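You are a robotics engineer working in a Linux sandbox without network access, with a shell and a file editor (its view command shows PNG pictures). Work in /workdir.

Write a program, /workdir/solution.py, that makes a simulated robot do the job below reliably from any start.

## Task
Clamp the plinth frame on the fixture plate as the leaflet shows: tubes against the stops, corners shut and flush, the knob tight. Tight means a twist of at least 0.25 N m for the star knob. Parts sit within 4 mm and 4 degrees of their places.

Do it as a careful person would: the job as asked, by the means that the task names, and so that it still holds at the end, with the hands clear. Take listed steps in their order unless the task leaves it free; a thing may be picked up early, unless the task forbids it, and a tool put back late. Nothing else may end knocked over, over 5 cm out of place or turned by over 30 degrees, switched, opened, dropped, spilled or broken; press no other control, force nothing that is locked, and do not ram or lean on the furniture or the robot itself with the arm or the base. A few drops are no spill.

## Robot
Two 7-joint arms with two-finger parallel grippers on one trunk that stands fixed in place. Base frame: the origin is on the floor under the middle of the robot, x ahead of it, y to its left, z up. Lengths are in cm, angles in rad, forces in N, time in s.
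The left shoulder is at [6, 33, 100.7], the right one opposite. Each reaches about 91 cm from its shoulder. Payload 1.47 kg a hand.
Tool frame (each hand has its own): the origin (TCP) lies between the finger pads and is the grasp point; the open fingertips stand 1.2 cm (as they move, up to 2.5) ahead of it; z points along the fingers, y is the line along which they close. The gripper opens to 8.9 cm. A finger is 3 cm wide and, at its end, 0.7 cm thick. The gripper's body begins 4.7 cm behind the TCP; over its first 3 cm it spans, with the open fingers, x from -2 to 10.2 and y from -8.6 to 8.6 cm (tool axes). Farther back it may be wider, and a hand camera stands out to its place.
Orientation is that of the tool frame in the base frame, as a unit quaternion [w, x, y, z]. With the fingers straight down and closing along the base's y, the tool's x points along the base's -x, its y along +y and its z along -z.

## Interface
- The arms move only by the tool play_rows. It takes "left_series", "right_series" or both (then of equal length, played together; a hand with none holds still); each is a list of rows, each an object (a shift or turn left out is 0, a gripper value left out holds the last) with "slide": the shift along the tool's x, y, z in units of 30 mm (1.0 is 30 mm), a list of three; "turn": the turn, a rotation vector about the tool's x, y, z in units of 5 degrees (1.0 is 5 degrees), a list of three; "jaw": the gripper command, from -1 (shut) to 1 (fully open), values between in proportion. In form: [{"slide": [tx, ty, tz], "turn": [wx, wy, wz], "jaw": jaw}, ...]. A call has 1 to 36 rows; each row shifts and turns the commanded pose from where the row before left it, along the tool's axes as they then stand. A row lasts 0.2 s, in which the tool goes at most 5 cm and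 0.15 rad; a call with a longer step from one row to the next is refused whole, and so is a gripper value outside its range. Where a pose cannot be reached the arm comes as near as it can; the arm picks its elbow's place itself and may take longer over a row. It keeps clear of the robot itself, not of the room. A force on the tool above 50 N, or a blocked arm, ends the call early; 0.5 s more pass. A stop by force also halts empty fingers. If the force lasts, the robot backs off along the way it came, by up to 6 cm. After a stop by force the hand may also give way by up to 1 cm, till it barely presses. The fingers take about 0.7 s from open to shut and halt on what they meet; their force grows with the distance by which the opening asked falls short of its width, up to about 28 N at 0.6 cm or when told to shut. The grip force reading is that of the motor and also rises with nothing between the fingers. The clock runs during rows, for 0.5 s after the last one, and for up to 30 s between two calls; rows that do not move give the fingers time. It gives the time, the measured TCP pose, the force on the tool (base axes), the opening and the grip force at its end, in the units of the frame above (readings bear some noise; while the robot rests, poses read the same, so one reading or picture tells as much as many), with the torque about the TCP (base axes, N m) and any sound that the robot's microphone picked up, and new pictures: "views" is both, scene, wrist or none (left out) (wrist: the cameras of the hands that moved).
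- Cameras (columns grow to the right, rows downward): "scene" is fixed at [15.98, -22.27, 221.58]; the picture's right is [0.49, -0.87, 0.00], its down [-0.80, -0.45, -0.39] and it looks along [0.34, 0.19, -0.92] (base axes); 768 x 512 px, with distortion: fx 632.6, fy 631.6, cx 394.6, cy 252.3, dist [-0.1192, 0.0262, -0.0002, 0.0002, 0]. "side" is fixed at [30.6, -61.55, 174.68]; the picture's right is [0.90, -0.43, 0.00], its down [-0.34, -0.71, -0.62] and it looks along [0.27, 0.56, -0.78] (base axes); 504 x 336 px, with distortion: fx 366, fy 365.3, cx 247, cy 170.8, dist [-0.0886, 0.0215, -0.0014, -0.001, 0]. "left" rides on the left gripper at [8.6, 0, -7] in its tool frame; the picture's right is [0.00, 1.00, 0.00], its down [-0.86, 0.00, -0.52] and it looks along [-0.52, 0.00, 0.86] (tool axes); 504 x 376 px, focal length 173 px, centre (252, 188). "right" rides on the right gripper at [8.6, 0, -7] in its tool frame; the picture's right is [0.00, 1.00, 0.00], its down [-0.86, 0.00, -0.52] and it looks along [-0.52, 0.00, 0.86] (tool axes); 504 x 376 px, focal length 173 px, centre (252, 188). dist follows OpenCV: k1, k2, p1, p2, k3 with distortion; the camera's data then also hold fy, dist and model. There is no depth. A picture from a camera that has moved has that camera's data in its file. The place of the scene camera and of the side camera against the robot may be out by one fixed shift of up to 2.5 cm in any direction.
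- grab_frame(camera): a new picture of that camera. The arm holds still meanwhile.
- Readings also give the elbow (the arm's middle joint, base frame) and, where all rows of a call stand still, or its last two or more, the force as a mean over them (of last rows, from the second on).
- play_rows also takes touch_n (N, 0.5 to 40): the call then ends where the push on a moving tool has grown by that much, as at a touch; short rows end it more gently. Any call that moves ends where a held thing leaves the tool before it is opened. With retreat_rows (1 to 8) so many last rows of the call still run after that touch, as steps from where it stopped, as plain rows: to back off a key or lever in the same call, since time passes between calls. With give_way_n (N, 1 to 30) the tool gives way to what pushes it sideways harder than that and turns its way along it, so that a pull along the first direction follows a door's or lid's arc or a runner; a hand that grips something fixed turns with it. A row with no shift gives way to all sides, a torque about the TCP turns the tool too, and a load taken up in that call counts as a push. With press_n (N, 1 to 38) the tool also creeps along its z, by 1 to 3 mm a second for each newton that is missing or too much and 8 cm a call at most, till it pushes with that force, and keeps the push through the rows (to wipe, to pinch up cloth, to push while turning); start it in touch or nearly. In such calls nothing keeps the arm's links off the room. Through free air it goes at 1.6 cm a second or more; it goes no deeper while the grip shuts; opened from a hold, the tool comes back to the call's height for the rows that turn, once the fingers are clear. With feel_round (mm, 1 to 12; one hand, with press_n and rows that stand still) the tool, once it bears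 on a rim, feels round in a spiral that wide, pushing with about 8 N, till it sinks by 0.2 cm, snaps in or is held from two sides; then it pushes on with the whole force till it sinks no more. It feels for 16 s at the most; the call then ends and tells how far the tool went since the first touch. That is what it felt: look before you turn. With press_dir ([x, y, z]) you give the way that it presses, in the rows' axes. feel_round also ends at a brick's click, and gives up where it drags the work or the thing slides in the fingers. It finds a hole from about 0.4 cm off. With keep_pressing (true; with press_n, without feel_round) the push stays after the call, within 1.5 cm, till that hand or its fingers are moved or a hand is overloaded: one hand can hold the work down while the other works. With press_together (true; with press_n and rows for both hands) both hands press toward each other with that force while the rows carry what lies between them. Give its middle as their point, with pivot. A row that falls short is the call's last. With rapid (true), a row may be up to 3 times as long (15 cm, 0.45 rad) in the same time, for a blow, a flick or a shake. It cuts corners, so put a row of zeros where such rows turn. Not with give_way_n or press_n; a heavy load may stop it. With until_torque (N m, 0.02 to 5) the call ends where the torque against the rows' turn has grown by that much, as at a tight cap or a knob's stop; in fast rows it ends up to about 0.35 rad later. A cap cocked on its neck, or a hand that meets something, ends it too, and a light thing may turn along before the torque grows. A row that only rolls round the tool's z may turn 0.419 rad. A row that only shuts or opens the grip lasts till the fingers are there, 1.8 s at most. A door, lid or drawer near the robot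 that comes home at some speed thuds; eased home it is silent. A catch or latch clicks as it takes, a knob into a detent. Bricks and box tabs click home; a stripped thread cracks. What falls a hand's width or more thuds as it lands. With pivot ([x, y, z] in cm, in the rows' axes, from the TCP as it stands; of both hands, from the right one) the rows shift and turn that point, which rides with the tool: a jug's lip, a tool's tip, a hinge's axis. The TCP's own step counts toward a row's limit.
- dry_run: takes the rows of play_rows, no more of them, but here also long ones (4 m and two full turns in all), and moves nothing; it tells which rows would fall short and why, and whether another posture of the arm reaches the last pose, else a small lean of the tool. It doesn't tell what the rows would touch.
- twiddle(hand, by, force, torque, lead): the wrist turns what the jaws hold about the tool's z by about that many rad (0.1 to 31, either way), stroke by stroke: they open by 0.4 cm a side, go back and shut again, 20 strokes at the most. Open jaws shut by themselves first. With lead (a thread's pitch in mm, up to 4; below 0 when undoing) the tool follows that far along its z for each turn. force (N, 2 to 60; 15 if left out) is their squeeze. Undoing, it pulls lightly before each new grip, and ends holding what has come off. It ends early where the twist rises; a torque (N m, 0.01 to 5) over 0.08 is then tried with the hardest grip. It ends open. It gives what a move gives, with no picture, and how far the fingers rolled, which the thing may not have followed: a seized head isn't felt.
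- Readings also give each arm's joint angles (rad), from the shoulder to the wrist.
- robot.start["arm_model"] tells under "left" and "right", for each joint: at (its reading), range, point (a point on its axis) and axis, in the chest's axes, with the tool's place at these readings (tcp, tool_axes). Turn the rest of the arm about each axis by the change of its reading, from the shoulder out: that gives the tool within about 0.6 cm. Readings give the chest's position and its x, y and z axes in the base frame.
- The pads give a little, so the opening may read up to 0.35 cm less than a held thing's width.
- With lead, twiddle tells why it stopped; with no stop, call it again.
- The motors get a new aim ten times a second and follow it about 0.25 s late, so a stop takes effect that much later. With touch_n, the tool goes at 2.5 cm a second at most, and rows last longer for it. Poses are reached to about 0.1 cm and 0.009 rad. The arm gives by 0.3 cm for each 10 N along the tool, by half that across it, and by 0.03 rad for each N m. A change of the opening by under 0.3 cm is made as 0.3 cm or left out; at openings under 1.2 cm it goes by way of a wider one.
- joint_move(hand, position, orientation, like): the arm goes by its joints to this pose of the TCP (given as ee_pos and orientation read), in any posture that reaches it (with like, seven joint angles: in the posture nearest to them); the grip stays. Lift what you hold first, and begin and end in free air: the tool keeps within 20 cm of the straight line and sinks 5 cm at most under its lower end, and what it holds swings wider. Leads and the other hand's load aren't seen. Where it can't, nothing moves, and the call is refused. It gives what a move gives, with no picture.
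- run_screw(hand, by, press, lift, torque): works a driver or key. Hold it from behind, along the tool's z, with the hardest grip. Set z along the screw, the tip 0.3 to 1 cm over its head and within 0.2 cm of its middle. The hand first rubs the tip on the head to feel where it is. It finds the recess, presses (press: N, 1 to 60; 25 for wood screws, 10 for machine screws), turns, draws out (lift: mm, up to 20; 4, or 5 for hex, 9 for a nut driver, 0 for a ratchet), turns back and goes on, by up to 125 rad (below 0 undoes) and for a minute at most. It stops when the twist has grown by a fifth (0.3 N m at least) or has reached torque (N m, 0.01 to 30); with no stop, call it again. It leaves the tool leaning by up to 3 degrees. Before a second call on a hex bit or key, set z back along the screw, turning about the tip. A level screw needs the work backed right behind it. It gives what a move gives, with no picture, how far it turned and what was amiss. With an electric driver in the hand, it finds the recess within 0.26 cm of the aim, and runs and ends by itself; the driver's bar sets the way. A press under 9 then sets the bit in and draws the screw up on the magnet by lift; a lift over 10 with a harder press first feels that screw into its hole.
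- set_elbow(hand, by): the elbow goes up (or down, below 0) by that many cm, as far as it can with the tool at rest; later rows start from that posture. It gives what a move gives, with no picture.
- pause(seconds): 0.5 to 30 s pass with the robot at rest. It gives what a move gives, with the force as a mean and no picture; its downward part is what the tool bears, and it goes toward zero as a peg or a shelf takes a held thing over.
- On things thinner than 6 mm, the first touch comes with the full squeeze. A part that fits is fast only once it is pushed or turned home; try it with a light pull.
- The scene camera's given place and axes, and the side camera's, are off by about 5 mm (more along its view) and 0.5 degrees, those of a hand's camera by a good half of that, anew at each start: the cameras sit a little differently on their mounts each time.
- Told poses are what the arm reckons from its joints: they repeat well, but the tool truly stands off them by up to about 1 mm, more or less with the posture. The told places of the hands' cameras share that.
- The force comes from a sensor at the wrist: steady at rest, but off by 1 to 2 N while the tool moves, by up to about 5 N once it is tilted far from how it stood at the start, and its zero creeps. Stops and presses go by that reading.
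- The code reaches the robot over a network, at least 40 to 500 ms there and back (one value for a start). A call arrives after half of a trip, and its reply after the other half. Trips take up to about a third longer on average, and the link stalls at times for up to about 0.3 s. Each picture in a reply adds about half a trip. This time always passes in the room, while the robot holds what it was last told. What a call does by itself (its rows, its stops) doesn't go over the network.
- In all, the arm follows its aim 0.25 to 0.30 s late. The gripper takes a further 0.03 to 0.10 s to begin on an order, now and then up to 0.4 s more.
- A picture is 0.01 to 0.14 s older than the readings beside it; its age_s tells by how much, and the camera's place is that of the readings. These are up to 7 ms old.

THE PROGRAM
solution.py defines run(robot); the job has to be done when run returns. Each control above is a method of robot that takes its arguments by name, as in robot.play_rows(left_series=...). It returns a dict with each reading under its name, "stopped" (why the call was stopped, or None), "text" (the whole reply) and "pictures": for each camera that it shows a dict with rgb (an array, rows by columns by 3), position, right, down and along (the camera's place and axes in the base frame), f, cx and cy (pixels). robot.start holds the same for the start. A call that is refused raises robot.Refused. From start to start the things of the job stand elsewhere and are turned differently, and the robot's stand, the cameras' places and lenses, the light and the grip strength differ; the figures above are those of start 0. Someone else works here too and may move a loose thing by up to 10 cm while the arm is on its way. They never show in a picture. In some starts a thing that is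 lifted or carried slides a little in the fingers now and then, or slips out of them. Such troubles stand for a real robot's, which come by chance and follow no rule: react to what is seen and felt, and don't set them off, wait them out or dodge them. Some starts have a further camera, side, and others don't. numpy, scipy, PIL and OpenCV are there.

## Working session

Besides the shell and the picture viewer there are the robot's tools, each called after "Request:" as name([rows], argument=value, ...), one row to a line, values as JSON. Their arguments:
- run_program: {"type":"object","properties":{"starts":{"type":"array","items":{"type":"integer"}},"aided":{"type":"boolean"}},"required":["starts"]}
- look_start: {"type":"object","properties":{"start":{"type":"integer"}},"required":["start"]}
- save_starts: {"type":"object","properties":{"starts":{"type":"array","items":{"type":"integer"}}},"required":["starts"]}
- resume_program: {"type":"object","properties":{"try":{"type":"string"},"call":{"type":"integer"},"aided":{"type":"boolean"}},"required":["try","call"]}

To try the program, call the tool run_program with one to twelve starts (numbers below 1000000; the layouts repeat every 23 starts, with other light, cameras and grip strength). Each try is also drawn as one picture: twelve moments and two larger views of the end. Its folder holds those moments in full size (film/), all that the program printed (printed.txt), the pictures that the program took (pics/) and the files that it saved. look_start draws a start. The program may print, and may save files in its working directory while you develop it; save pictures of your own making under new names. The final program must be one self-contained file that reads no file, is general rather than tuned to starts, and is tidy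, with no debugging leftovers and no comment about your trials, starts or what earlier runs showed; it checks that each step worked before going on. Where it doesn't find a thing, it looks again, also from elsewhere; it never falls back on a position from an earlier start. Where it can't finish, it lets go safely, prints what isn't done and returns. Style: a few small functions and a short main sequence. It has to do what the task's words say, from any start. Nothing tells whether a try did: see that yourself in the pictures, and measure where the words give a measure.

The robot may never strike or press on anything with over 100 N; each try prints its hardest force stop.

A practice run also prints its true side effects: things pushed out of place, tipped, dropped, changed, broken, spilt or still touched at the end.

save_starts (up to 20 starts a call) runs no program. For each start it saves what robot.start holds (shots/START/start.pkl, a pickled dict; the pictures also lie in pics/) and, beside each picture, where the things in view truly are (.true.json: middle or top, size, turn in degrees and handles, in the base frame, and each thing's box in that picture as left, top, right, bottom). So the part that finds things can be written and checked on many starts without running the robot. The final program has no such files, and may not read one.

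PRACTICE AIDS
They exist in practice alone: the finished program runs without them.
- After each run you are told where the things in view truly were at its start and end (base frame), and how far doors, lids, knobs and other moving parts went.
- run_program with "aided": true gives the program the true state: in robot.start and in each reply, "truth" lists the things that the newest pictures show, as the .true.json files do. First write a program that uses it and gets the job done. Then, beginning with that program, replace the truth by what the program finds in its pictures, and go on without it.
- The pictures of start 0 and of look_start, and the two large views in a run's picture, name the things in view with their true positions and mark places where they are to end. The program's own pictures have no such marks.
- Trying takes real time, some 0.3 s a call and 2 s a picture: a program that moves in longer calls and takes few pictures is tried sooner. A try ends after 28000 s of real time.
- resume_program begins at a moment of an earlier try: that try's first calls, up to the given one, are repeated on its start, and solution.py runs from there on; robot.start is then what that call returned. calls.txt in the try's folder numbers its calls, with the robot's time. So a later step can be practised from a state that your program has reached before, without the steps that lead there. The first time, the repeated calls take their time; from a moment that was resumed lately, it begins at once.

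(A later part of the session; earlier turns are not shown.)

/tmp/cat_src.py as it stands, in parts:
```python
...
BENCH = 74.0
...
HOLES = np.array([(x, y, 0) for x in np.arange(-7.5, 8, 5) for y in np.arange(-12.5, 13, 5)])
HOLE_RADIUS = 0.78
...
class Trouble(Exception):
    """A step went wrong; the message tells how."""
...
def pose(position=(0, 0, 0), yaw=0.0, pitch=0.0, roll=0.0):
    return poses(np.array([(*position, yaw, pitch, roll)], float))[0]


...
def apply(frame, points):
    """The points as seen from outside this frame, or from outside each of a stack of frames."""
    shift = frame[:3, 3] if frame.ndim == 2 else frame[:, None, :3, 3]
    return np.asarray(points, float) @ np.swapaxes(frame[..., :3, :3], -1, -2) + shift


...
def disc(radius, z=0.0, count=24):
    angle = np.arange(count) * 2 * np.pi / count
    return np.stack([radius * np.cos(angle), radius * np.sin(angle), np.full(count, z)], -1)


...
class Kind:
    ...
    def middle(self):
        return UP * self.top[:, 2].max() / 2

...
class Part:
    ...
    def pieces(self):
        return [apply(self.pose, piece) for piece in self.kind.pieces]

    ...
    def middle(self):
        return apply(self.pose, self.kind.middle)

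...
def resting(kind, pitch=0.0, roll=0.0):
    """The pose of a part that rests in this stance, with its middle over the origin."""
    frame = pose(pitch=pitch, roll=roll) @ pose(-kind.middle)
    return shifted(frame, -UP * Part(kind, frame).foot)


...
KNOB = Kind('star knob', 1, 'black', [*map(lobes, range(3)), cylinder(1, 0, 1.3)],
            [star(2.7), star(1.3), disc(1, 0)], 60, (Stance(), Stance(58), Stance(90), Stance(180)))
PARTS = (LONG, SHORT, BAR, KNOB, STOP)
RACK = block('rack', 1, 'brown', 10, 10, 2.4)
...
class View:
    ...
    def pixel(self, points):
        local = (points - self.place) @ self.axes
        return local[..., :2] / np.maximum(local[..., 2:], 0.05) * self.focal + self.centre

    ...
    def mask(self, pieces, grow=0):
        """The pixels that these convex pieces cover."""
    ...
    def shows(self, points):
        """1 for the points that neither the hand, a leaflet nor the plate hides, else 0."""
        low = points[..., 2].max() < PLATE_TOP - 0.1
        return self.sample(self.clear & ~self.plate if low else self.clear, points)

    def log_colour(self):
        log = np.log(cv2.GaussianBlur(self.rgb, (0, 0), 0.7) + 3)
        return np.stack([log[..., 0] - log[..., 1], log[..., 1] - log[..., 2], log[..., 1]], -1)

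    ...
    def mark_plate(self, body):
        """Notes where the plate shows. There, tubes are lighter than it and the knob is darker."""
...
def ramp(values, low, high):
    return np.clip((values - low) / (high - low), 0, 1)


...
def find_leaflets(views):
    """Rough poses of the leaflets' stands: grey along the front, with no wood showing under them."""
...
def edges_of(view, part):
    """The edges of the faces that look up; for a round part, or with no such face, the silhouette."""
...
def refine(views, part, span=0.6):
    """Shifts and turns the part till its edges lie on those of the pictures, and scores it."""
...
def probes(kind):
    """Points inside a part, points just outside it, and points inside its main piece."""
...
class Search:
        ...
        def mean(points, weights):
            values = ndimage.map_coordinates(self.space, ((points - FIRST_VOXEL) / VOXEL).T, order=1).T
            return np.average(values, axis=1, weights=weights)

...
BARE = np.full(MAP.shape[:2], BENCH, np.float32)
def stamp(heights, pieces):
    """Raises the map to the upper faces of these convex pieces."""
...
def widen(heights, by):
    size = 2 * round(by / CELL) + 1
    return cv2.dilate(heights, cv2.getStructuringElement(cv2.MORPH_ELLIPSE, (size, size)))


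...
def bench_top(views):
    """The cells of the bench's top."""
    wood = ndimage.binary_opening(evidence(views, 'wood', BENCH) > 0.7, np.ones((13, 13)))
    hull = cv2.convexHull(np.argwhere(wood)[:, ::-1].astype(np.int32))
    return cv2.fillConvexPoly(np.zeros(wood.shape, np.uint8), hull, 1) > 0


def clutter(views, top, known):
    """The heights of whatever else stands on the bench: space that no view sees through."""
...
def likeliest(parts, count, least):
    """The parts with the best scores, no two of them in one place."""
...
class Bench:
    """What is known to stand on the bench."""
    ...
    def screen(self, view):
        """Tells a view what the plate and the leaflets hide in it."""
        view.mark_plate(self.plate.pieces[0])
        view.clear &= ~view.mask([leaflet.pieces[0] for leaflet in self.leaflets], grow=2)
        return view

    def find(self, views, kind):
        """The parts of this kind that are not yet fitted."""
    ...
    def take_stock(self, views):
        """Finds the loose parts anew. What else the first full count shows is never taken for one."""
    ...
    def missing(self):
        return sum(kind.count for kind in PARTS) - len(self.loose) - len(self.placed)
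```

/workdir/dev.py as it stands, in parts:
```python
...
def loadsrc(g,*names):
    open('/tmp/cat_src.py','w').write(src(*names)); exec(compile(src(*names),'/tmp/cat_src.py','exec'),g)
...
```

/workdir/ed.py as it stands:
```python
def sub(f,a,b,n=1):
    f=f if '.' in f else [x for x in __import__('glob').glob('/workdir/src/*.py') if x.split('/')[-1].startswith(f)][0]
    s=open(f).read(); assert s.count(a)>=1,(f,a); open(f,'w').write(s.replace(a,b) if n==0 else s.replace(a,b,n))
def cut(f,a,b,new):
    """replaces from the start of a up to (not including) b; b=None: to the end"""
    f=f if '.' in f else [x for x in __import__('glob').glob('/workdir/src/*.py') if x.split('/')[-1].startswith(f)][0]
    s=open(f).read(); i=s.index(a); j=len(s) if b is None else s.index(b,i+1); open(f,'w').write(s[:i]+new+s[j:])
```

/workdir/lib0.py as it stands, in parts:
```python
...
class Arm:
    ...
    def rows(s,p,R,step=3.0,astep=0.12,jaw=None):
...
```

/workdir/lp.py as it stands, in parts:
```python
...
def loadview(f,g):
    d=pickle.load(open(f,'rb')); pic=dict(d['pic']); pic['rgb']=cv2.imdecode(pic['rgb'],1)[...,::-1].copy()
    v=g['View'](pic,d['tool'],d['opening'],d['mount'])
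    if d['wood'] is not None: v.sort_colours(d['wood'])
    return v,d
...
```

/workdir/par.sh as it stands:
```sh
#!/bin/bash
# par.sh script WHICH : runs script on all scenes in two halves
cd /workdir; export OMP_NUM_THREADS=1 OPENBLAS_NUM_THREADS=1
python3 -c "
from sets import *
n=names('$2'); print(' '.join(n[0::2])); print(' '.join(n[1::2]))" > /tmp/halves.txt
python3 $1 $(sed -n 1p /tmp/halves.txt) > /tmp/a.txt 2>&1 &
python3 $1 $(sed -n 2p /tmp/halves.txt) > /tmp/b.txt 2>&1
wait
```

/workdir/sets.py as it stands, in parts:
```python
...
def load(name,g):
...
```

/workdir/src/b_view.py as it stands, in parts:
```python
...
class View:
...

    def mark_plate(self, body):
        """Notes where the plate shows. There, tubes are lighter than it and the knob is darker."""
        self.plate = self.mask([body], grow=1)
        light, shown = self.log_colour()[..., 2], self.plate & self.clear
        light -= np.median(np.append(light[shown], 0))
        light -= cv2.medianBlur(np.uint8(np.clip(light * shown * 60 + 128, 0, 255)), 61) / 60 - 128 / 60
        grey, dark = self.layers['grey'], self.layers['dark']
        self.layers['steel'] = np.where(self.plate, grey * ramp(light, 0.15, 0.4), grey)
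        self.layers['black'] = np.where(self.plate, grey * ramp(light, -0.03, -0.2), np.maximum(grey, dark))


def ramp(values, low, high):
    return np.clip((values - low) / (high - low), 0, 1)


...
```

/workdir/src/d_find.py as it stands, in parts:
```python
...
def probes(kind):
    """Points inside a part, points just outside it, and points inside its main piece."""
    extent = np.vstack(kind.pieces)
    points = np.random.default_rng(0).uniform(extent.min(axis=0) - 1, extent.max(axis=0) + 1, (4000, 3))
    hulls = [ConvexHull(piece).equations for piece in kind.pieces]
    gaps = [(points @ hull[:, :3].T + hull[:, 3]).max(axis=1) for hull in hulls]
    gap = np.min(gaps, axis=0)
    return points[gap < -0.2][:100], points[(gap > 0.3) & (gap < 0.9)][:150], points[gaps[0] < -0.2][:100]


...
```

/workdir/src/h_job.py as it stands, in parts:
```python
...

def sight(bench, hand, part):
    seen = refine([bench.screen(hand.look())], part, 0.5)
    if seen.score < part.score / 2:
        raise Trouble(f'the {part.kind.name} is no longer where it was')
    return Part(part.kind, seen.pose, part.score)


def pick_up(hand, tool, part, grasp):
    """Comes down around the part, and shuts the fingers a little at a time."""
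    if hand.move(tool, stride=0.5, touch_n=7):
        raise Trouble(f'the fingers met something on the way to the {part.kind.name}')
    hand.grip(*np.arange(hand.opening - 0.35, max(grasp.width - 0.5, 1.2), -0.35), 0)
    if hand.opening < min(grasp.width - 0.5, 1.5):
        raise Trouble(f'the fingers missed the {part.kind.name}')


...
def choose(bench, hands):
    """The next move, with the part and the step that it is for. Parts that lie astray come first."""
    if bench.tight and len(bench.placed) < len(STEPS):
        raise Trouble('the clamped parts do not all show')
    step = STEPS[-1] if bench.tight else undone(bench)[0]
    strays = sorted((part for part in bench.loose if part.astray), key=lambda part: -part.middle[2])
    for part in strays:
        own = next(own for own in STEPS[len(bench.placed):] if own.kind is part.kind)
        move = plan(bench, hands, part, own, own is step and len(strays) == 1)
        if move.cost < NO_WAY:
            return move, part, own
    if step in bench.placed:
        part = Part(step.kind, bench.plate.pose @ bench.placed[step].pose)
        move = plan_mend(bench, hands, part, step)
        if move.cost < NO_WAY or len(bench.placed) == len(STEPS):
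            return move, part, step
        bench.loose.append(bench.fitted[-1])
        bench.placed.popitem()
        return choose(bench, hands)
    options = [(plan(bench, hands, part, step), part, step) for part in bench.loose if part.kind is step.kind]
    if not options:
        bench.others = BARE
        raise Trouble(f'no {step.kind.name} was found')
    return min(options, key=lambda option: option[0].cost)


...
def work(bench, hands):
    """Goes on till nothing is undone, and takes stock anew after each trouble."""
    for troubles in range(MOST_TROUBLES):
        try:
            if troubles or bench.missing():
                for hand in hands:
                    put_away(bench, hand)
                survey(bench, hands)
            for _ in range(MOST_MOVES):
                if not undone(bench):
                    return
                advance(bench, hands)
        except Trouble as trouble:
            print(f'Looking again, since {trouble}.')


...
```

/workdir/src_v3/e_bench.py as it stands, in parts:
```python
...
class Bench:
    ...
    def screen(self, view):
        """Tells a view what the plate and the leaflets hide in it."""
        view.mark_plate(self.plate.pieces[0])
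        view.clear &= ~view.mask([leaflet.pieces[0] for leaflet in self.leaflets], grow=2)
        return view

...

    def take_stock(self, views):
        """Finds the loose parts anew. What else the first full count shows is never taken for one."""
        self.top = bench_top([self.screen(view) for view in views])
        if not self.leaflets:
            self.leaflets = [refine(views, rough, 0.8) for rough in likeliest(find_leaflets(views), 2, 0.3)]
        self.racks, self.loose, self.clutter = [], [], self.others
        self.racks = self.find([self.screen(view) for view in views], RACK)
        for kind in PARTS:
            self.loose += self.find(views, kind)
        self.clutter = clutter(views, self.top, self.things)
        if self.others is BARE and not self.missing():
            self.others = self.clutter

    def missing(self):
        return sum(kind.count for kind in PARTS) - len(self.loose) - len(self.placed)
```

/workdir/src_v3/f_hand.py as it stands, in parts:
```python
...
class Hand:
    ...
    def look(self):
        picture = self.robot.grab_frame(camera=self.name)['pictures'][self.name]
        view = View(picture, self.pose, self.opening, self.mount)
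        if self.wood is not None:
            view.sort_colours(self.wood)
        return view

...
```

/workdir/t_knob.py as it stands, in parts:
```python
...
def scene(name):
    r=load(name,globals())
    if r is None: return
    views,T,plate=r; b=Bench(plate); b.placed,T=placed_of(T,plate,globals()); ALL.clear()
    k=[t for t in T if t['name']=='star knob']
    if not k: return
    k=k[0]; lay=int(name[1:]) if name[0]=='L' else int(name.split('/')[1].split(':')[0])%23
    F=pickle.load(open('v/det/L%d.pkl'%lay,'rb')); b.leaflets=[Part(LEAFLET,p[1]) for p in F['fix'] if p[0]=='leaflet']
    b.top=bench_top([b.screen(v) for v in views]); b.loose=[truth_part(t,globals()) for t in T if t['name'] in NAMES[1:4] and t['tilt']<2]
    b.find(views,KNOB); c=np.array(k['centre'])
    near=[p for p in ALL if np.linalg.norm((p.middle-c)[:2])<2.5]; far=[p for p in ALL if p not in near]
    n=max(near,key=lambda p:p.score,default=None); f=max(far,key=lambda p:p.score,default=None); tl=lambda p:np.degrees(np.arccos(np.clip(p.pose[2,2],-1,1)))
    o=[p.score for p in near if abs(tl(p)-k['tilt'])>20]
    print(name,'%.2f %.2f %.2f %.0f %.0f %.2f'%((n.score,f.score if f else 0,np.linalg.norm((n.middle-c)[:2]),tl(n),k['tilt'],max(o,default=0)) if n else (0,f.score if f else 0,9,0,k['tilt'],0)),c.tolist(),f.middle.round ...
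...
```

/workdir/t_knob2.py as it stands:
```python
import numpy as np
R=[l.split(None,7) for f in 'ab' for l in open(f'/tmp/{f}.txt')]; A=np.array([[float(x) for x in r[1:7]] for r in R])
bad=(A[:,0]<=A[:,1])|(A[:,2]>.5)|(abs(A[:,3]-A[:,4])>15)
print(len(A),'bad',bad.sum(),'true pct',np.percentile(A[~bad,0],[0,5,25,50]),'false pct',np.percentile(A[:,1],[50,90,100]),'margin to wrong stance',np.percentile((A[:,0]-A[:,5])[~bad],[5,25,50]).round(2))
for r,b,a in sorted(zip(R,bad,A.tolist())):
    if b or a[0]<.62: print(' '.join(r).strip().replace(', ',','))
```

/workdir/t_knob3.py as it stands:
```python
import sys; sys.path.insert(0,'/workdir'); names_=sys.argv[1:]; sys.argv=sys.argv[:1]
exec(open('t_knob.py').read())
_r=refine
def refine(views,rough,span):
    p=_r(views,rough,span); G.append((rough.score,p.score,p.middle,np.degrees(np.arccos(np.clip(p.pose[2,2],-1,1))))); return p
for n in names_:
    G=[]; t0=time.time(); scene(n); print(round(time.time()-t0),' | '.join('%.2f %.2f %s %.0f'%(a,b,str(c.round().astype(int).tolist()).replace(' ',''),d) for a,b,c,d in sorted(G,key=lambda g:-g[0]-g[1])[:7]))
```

View /workdir/v/c.png

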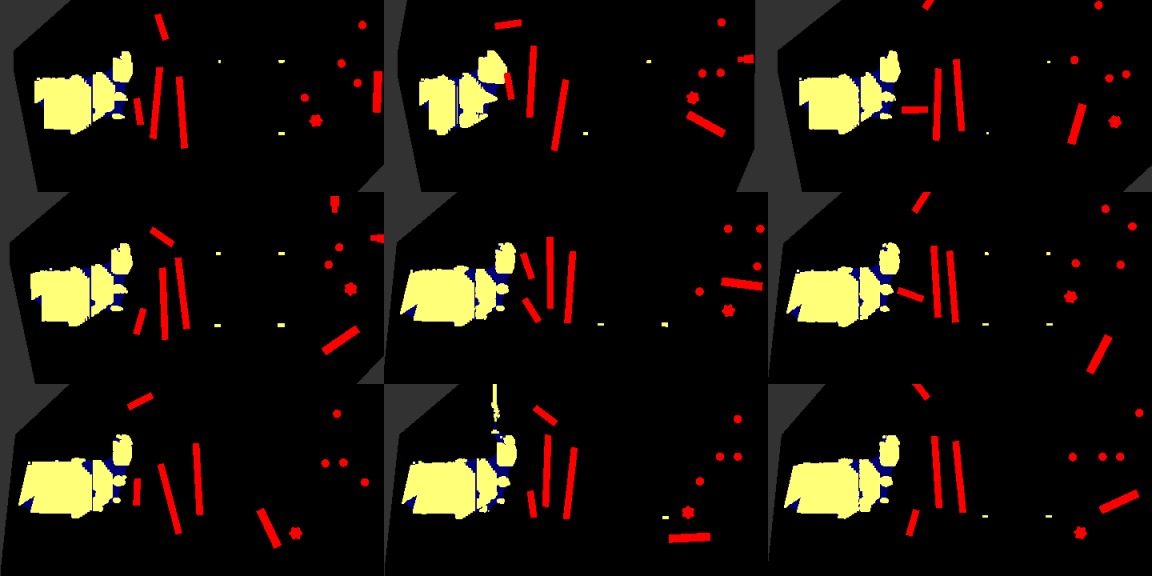

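```bash
cd /workdir && export OMP_NUM_THREADS=1; cat > /tmp/e.py <<'E'
import sys; sys.path.insert(0,'/workdir')
from ed import *
cut('e_',"    def take_stock(self, views):",None,'''    def take_stock(self, views):
        """Finds the loose parts anew. Whatever else the first full count shows is left alone for good."""
        self.top = bench_top([self.screen(view) for view in views])
        if not self.leaflets:
            self.leaflets = [refine(views, rough, 0.8) for rough in likeliest(find_leaflets(views), 2, 0.3)]
        self.racks, self.loose, self.clutter = [], [], self.others
        self.racks = self.find([self.screen(view) for view in views], RACK)
        for kind in PARTS:
            self.loose += self.find(views, kind)
        self.clutter = clutter(views, self.top, self.things)
        if self.others is BARE and self.all_found():
            own = stamp(BARE.copy(), [piece for part in self.loose for piece in part.pieces])
            self.others = np.where(widen(own, 1) > BENCH, BARE, -widen(-widen(self.clutter, 3), 3))

    def all_found(self):
        sure = [part for part in self.loose if part.score > 0.65]
        return len(sure) + len(self.placed) == sum(kind.count for kind in PARTS)
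''')
sub('h_',"        bench.others = BARE\n","")
sub('h_',"if troubles or bench.missing():","if troubles or not bench.all_found():")
E
python3 /tmp/e.py; cat > t_sight.py <<'E'
from sets import *
import collections
loadsrc(globals(),*'abcde'); K={k.name:k for k in PARTS}; R=collections.defaultdict(list)
for f in sorted(glob.glob('runs/02[2-9]*/*sight.pkl')+glob.glob('runs/0[3-9]*/*sight.pkl')):
    v,d=loadview(f,globals())
    if not d['truth']: continue
    b=Bench(d['plate']); p=Part(K[d['exp'][0]],d['exp'][2]); s=refine([b.screen(v)],p,.5)
    shown=v.shows(apply(p.pose,edges_of(v,p)[0])).mean()
    T=[t for t in d['truth'] if t['name']==p.kind.name and np.linalg.norm(np.array(t['centre'])-p.middle)<1.2]
    tl=np.degrees(np.arccos(np.clip(p.pose[2,2],-1,1)))
    if T and p.kind is KNOB and abs(T[0]['tilt']-tl)>20: continue
    R[p.kind.name,bool(T)].append((round(s.score,2),round(float(shown),2),f[5:-4].replace('_start','/')[:16]))
for k in sorted(R):
    r=sorted(R[k],reverse=not k[1]); print(k,len(r),'med',r[len(r)//2][0],' '.join('%.2f/%.2f:%s'%x for x in r[:7]))
E
python3 t_sight.py
```

```text
Traceback (most recent call last):
  File "/workdir/t_sight.py", line 7, in <module>
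    b=Bench(d['plate']); p=Part(K[d['exp'][0]],d['exp'][2]); s=refine([b.screen(v)],p,.5)
                                  ~~~~~~~~^^^
TypeError: 'NoneType' object is not subscriptable
```

```bash
cd /workdir && export OMP_NUM_THREADS=1; sed -i "s/if not d\['truth'\]: continue/if not d['truth'] or not d['exp']: continue/" t_sight.py; python3 t_sight.py
```

```text
('clamp bar', True) 28 med 0.97 0.95/0.47:024/8/070_r_drag 0.95/0.49:022/2/071_r_drag 0.95/0.59:024/8/069_r_drag 0.95/0.63:022/2/070_r_drag 0.95/1.00:024/10/099_r_fit 0.96/1.00:024/11/059_l_fit 0.96/1.00:024/13/097_l_fit
('locating stop', True) 112 med 0.97 0.94/0.99:024/12/022_r_fit 0.94/1.00:024/9/022_r_fit. 0.95/1.00:022/1/018_l_fit. 0.95/1.00:024/10/016_r_fit 0.95/1.00:024/11/015_r_fit 0.95/1.00:024/11/016_r_fit 0.95/1.00:024/11/038_r_fit
('long tube', False) 2 med 0.0 0.00/1.00:024/12/054_l_fit 0.00/0.72:024/9/042_l_fit.
('long tube', True) 58 med 0.94 0.82/0.41:022/4/053_l_drag 0.85/0.72:024/5/028_l_fit. 0.86/0.47:022/4/052_l_drag 0.88/0.97:022/1/028_l_fit. 0.88/1.00:022/1/053_l_fit. 0.88/1.00:022/1/054_l_fit. 0.89/1.00:024/10/096_l_fit
('short tube', True) 74 med 0.92 0.65/0.31:024/5/064_l_drag 0.68/0.98:024/6/035_l_fit. 0.70/0.52:022/0/034_l_drag 0.71/0.34:022/0/035_l_drag 0.75/0.43:024/5/063_l_drag 0.76/1.00:022/1/032_l_fit. 0.77/0.69:022/1/036_l_drag
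('star knob', False) 17 med 0.27 0.64/1.00:024/9/277_l_set_ 0.63/1.00:024/9/235_r_set_ 0.60/0.96:024/9/236_r_set_ 0.59/0.94:024/9/278_l_set_ 0.41/0.59:024/9/170_l_drag 0.37/0.67:024/9/250_l_drag 0.32/1.00:024/9/249_l_drag
('star knob', True) 40 med 0.83 0.00/0.31:024/6/046_l_drag 0.00/0.37:024/6/060_l_drag 0.00/0.47:024/6/074_l_drag 0.68/1.00:022/2/088_r_fit. 0.68/1.00:024/5/117_r_fit. 0.69/1.00:022/1/089_r_fit. 0.70/1.00:022/4/074_r_set_
```

```bash
cd /workdir && export OMP_NUM_THREADS=1; cat > /tmp/e.py <<'E'
import sys; sys.path.insert(0,'/workdir')
from ed import *
cut('h_',"def sight(bench, hand, part):","def pick_up(",'''def sight(bench, hand, part):
    """The part as the hand's camera has it now, unless the fingers hide it."""
    view = bench.screen(hand.look())
    if view.shows(apply(part.pose, probes(part.kind)[2])).mean() < 0.25:
        return part
    seen = refine([view], part, 0.5)
    if seen.score < 0.45:
        raise Trouble(f'the {part.kind.name} is no longer where it was')
    return seen


''')
sub('d_',"points[gaps[0] < -0.2][:100]","points[head < -0.2][:100]")
sub('d_',"    gap = np.min(gaps, axis=0)\n","    gap, head = np.min(gaps, axis=0), np.min(gaps[:-1] or gaps, axis=0)\n")
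sub('d_',"and points inside its main piece.","and points inside it but not in its pin or hub.")
sub('t_knob.py',"    b.top=bench_top","    b.others=-widen(-widen(F['clutter'],3),3); b.clutter=b.others\n    b.top=bench_top")
E
python3 /tmp/e.py; time ./par.sh t_knob.py LIS; python3 t_knob2.py
```

```text
Still running in the background as job /tmp/bash_jobs.1000/081efb3a0a35 (pid 6873).
```

```bash
cat /tmp/bash_jobs.1000/081efb3a0a35/stdout /tmp/bash_jobs.1000/081efb3a0a35/stderr | cut -c1-160 | head -50
```

```text
162 bad 3 true pct [0.62  0.708 0.74  0.79 ] false pct [0.47 0.51 0.57] margin to wrong stance [0.08 0.12 0.15]
016/23:049 0.00 0.48 9.00 0 180 0.00 [53.0,0.1,79.3] [54.0,53.0,75.0]
016/23:064 0.00 0.47 9.00 0 180 0.00 [53.0,0.1,79.3] [53.0,53.0,75.0]
016/26:062 0.61 0.46 0.70 90 90 0.57 [58.3,-25.7,75.9] [53.0,52.0,75.0]

real	12m13.421s
user	23m20.494s
sys	0m8.309s
```

```bash
cd /workdir && export OMP_NUM_THREADS=1; cat > /tmp/n.py <<'E'
import sys; sys.path.insert(0,'/workdir')
from sets import *
loadsrc(globals(),*'abcde'); rows=[]
for n in ('016/23:049','016/23:064'):
    views,T,plate=load(n,globals()); b=Bench(plate); [b.screen(v) for v in views]
    k=[t for t in T if t['name']=='star knob'][0]; ims=[]
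    ps=[refine(views,Part(KNOB,pose((53,.1,78),y)@resting(KNOB,180)),.4) for y in (0,20,40)]; p=max(ps,key=lambda p:p.score); print(n,p.score,p.middle)
    for v in sorted(views,key=lambda v:np.linalg.norm(v.place-p.middle)):
        if v.shows(p.middle[None,None])[0,0]<.5: continue
        c=v.pixel(p.middle); s=2.5
        M=np.array([[s,0,100-s*c[0]],[0,s,70-s*c[1]]]); W=lambda a:cv2.warpAffine(np.float32(a),M,(200,140),flags=cv2.INTER_LINEAR)
        ims.append(np.vstack([np.clip(W(v.rgb)[...,::-1]*2,0,255).astype(np.uint8)]+[np.dstack([W(v.layers[k])*255]*3).astype(np.uint8) for k in ('black',)]))
    while len(ims)<6: ims.append(ims[0]*0)
    rows.append(np.hstack(ims[:6]))
cv2.imwrite('v/c.png',np.vstack(rows))
E
python3 /tmp/n.py
```

```text
016/23:049 0.7759856422881346 [53.05  0.08 79.35]
016/23:064 0.7522167377524834 [53.07  0.07 79.35]
```

View /workdir/v/c.png

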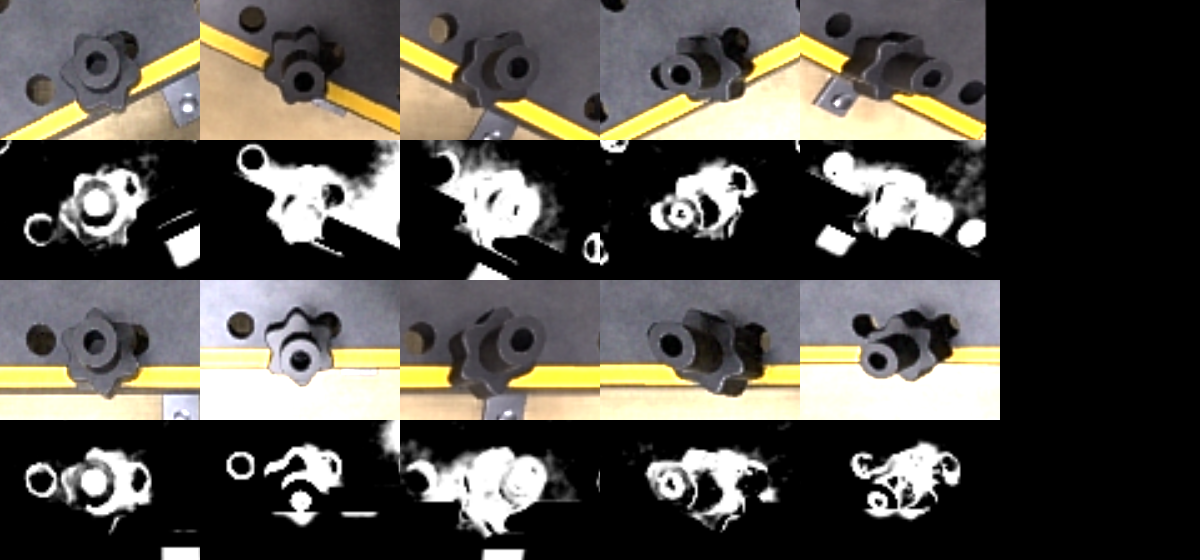

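```bash
cd /workdir && export OMP_NUM_THREADS=1; cat > /tmp/e.py <<'E'
import sys; sys.path.insert(0,'/workdir')
from ed import *
cut('b_',"    def mark_plate(self, body):","def ramp(",'''    def mark_plate(self, plate):
        """Notes where the plate shows. There, tubes are lighter than it, and the knob shows by its edges."""
        self.plate = self.mask(plate.pieces[:1], grow=1)
        light, shown = self.log_colour()[..., 2], self.plate & self.clear
        slope = cv2.GaussianBlur(np.hypot(*np.gradient(light)), (0, 0), 1.5)
        busy = ramp(slope / np.percentile(np.append(slope[shown], 1), 25), 1.8, 3)
        busy[self.mask([apply(plate.pose, hole + disc(HOLE_RADIUS)) for hole in HOLES], grow=3)] /= 2
        light -= np.median(np.append(light[shown], 0))
        light -= cv2.medianBlur(np.uint8(np.clip(light * shown * 60 + 128, 0, 255)), 61) / 60 - 128 / 60
        grey, dark = self.layers['grey'], self.layers['dark']
        self.layers['steel'] = np.where(self.plate, grey * ramp(light, 0.15, 0.4), grey)
        self.layers['black'] = np.maximum(grey, dark) * np.where(self.plate, busy * ramp(light, 0.5, 0.3), 1)


''')
sub('e_',"view.mark_plate(self.plate.pieces[0])","view.mark_plate(self.plate)")
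E
python3 /tmp/e.py; python3 /tmp/n.py;  python3 t_knob3.py 016/23:049 016/23:064 024/9:131
```

```text
016/23:049 0.7759856422881346 [53.05  0.08 79.35]
016/23:064 0.7522167377524834 [53.07  0.07 79.35]
016/23:049 0.00 0.48 9.00 0 180 0.00 [53.0, 0.1, 79.3] [54.0, 53.0, 75.0]
12 0.54 0.43 [54,53,75] 180 | 0.56 0.29 [66,24,76] 58 | 0.42 0.42 [54,53,75] 179 | 0.41 0.39 [54,52,76] 115 | 0.47 0.32 [54,53,76] 90 | 0.60 0.14 [61,32,76] 58 | 0.53 0.17 [53,53,76] 58
016/23:064 0.61 0.47 0.08 180 180 0.00 [53.0, 0.1, 79.3] [53.0, 53.0, 76.0]
13 0.48 0.75 [53,0,79] 180 | 0.38 0.61 [53,0,80] 171 | 0.59 0.35 [53,53,76] 58 | 0.52 0.39 [53,53,75] 0 | 0.51 0.37 [54,53,75] 180 | 0.60 0.23 [66,24,76] 58 | 0.47 0.35 [53,53,76] 58
024/9:131 0.74 0.47 0.14 90 90 0.57 [45.4, -1.9, 75.9] [95.0, -37.0, 76.0]
8 0.72 0.75 [45,-2,76] 90 | 0.71 0.43 [45,-3,76] 58 | 0.67 0.41 [45,-2,75] 0 | 0.63 0.44 [45,-2,75] 180 | 0.45 0.49 [95,-37,76] 90 | 0.47 0.45 [54,53,75] 180 | 0.43 0.44 [59,3,82] 90
```

View /workdir/v/c.png

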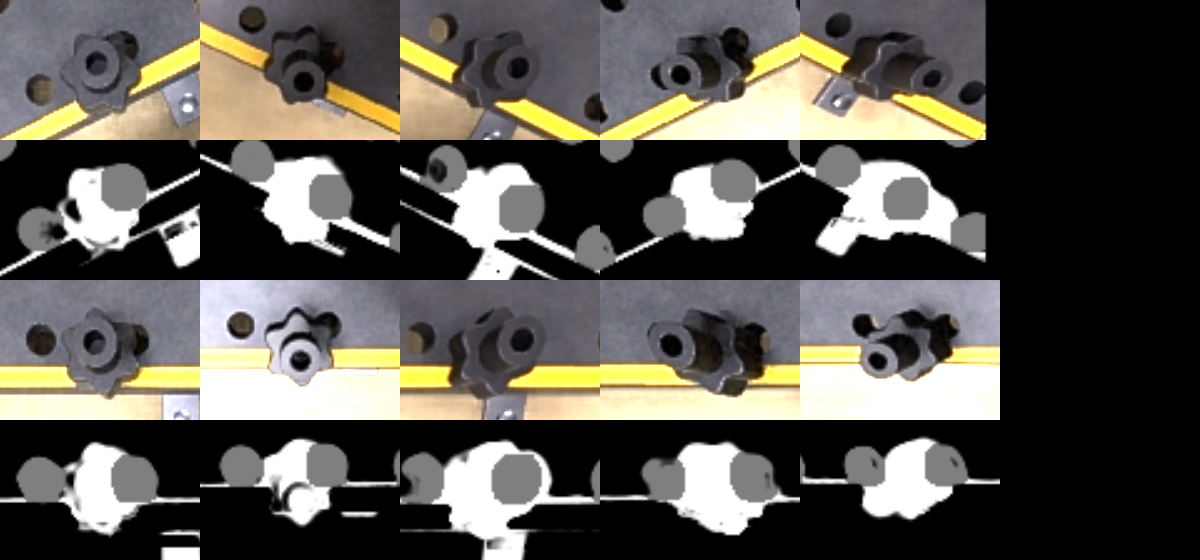

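```bash
cd /workdir; ls; wc -l src/*
```

```text
cal.py
col.py
crop.py
dev.py
dims.py
drops.py
ed.py
ex1.py
ex2.py
ex3.py
ex4.py
ex5.py
ex6.py
ex7.py
ex8.py
ex9.py
geo.py
kin.py
lib0.py
log.py
lp.py
ls_truth.py
mk.py
mont.py
ov.py
par.sh
pics
rep.py
resume.py
runs
scenes.py
sets.py
sh.py
shots
solution.py
src
src_v1
src_v2
src_v3
start0
t_cal.py
t_col.py
t_dbg.py
t_det.py
t_det2.py
t_empty.py
t_find.py
t_hist.py
t_inhand.py
t_knob.py
t_knob2.py
t_knob3.py
t_leaf.py
t_plan.py
t_plate.py
t_plate2.py
t_show.py
t_sight.py
t_stock.py
t_vox.py
t_vox2.py
t_vox3.py
tr.py
v
x_knob.py
  119 src/a_base.py
  104 src/a_parts.py
  111 src/b_view.py
  121 src/c_search.py
  174 src/d_find.py
  137 src/e_bench.py
  142 src/f_hand.py
  275 src/g_plan.py
  384 src/h_job.py
 1567 total
```

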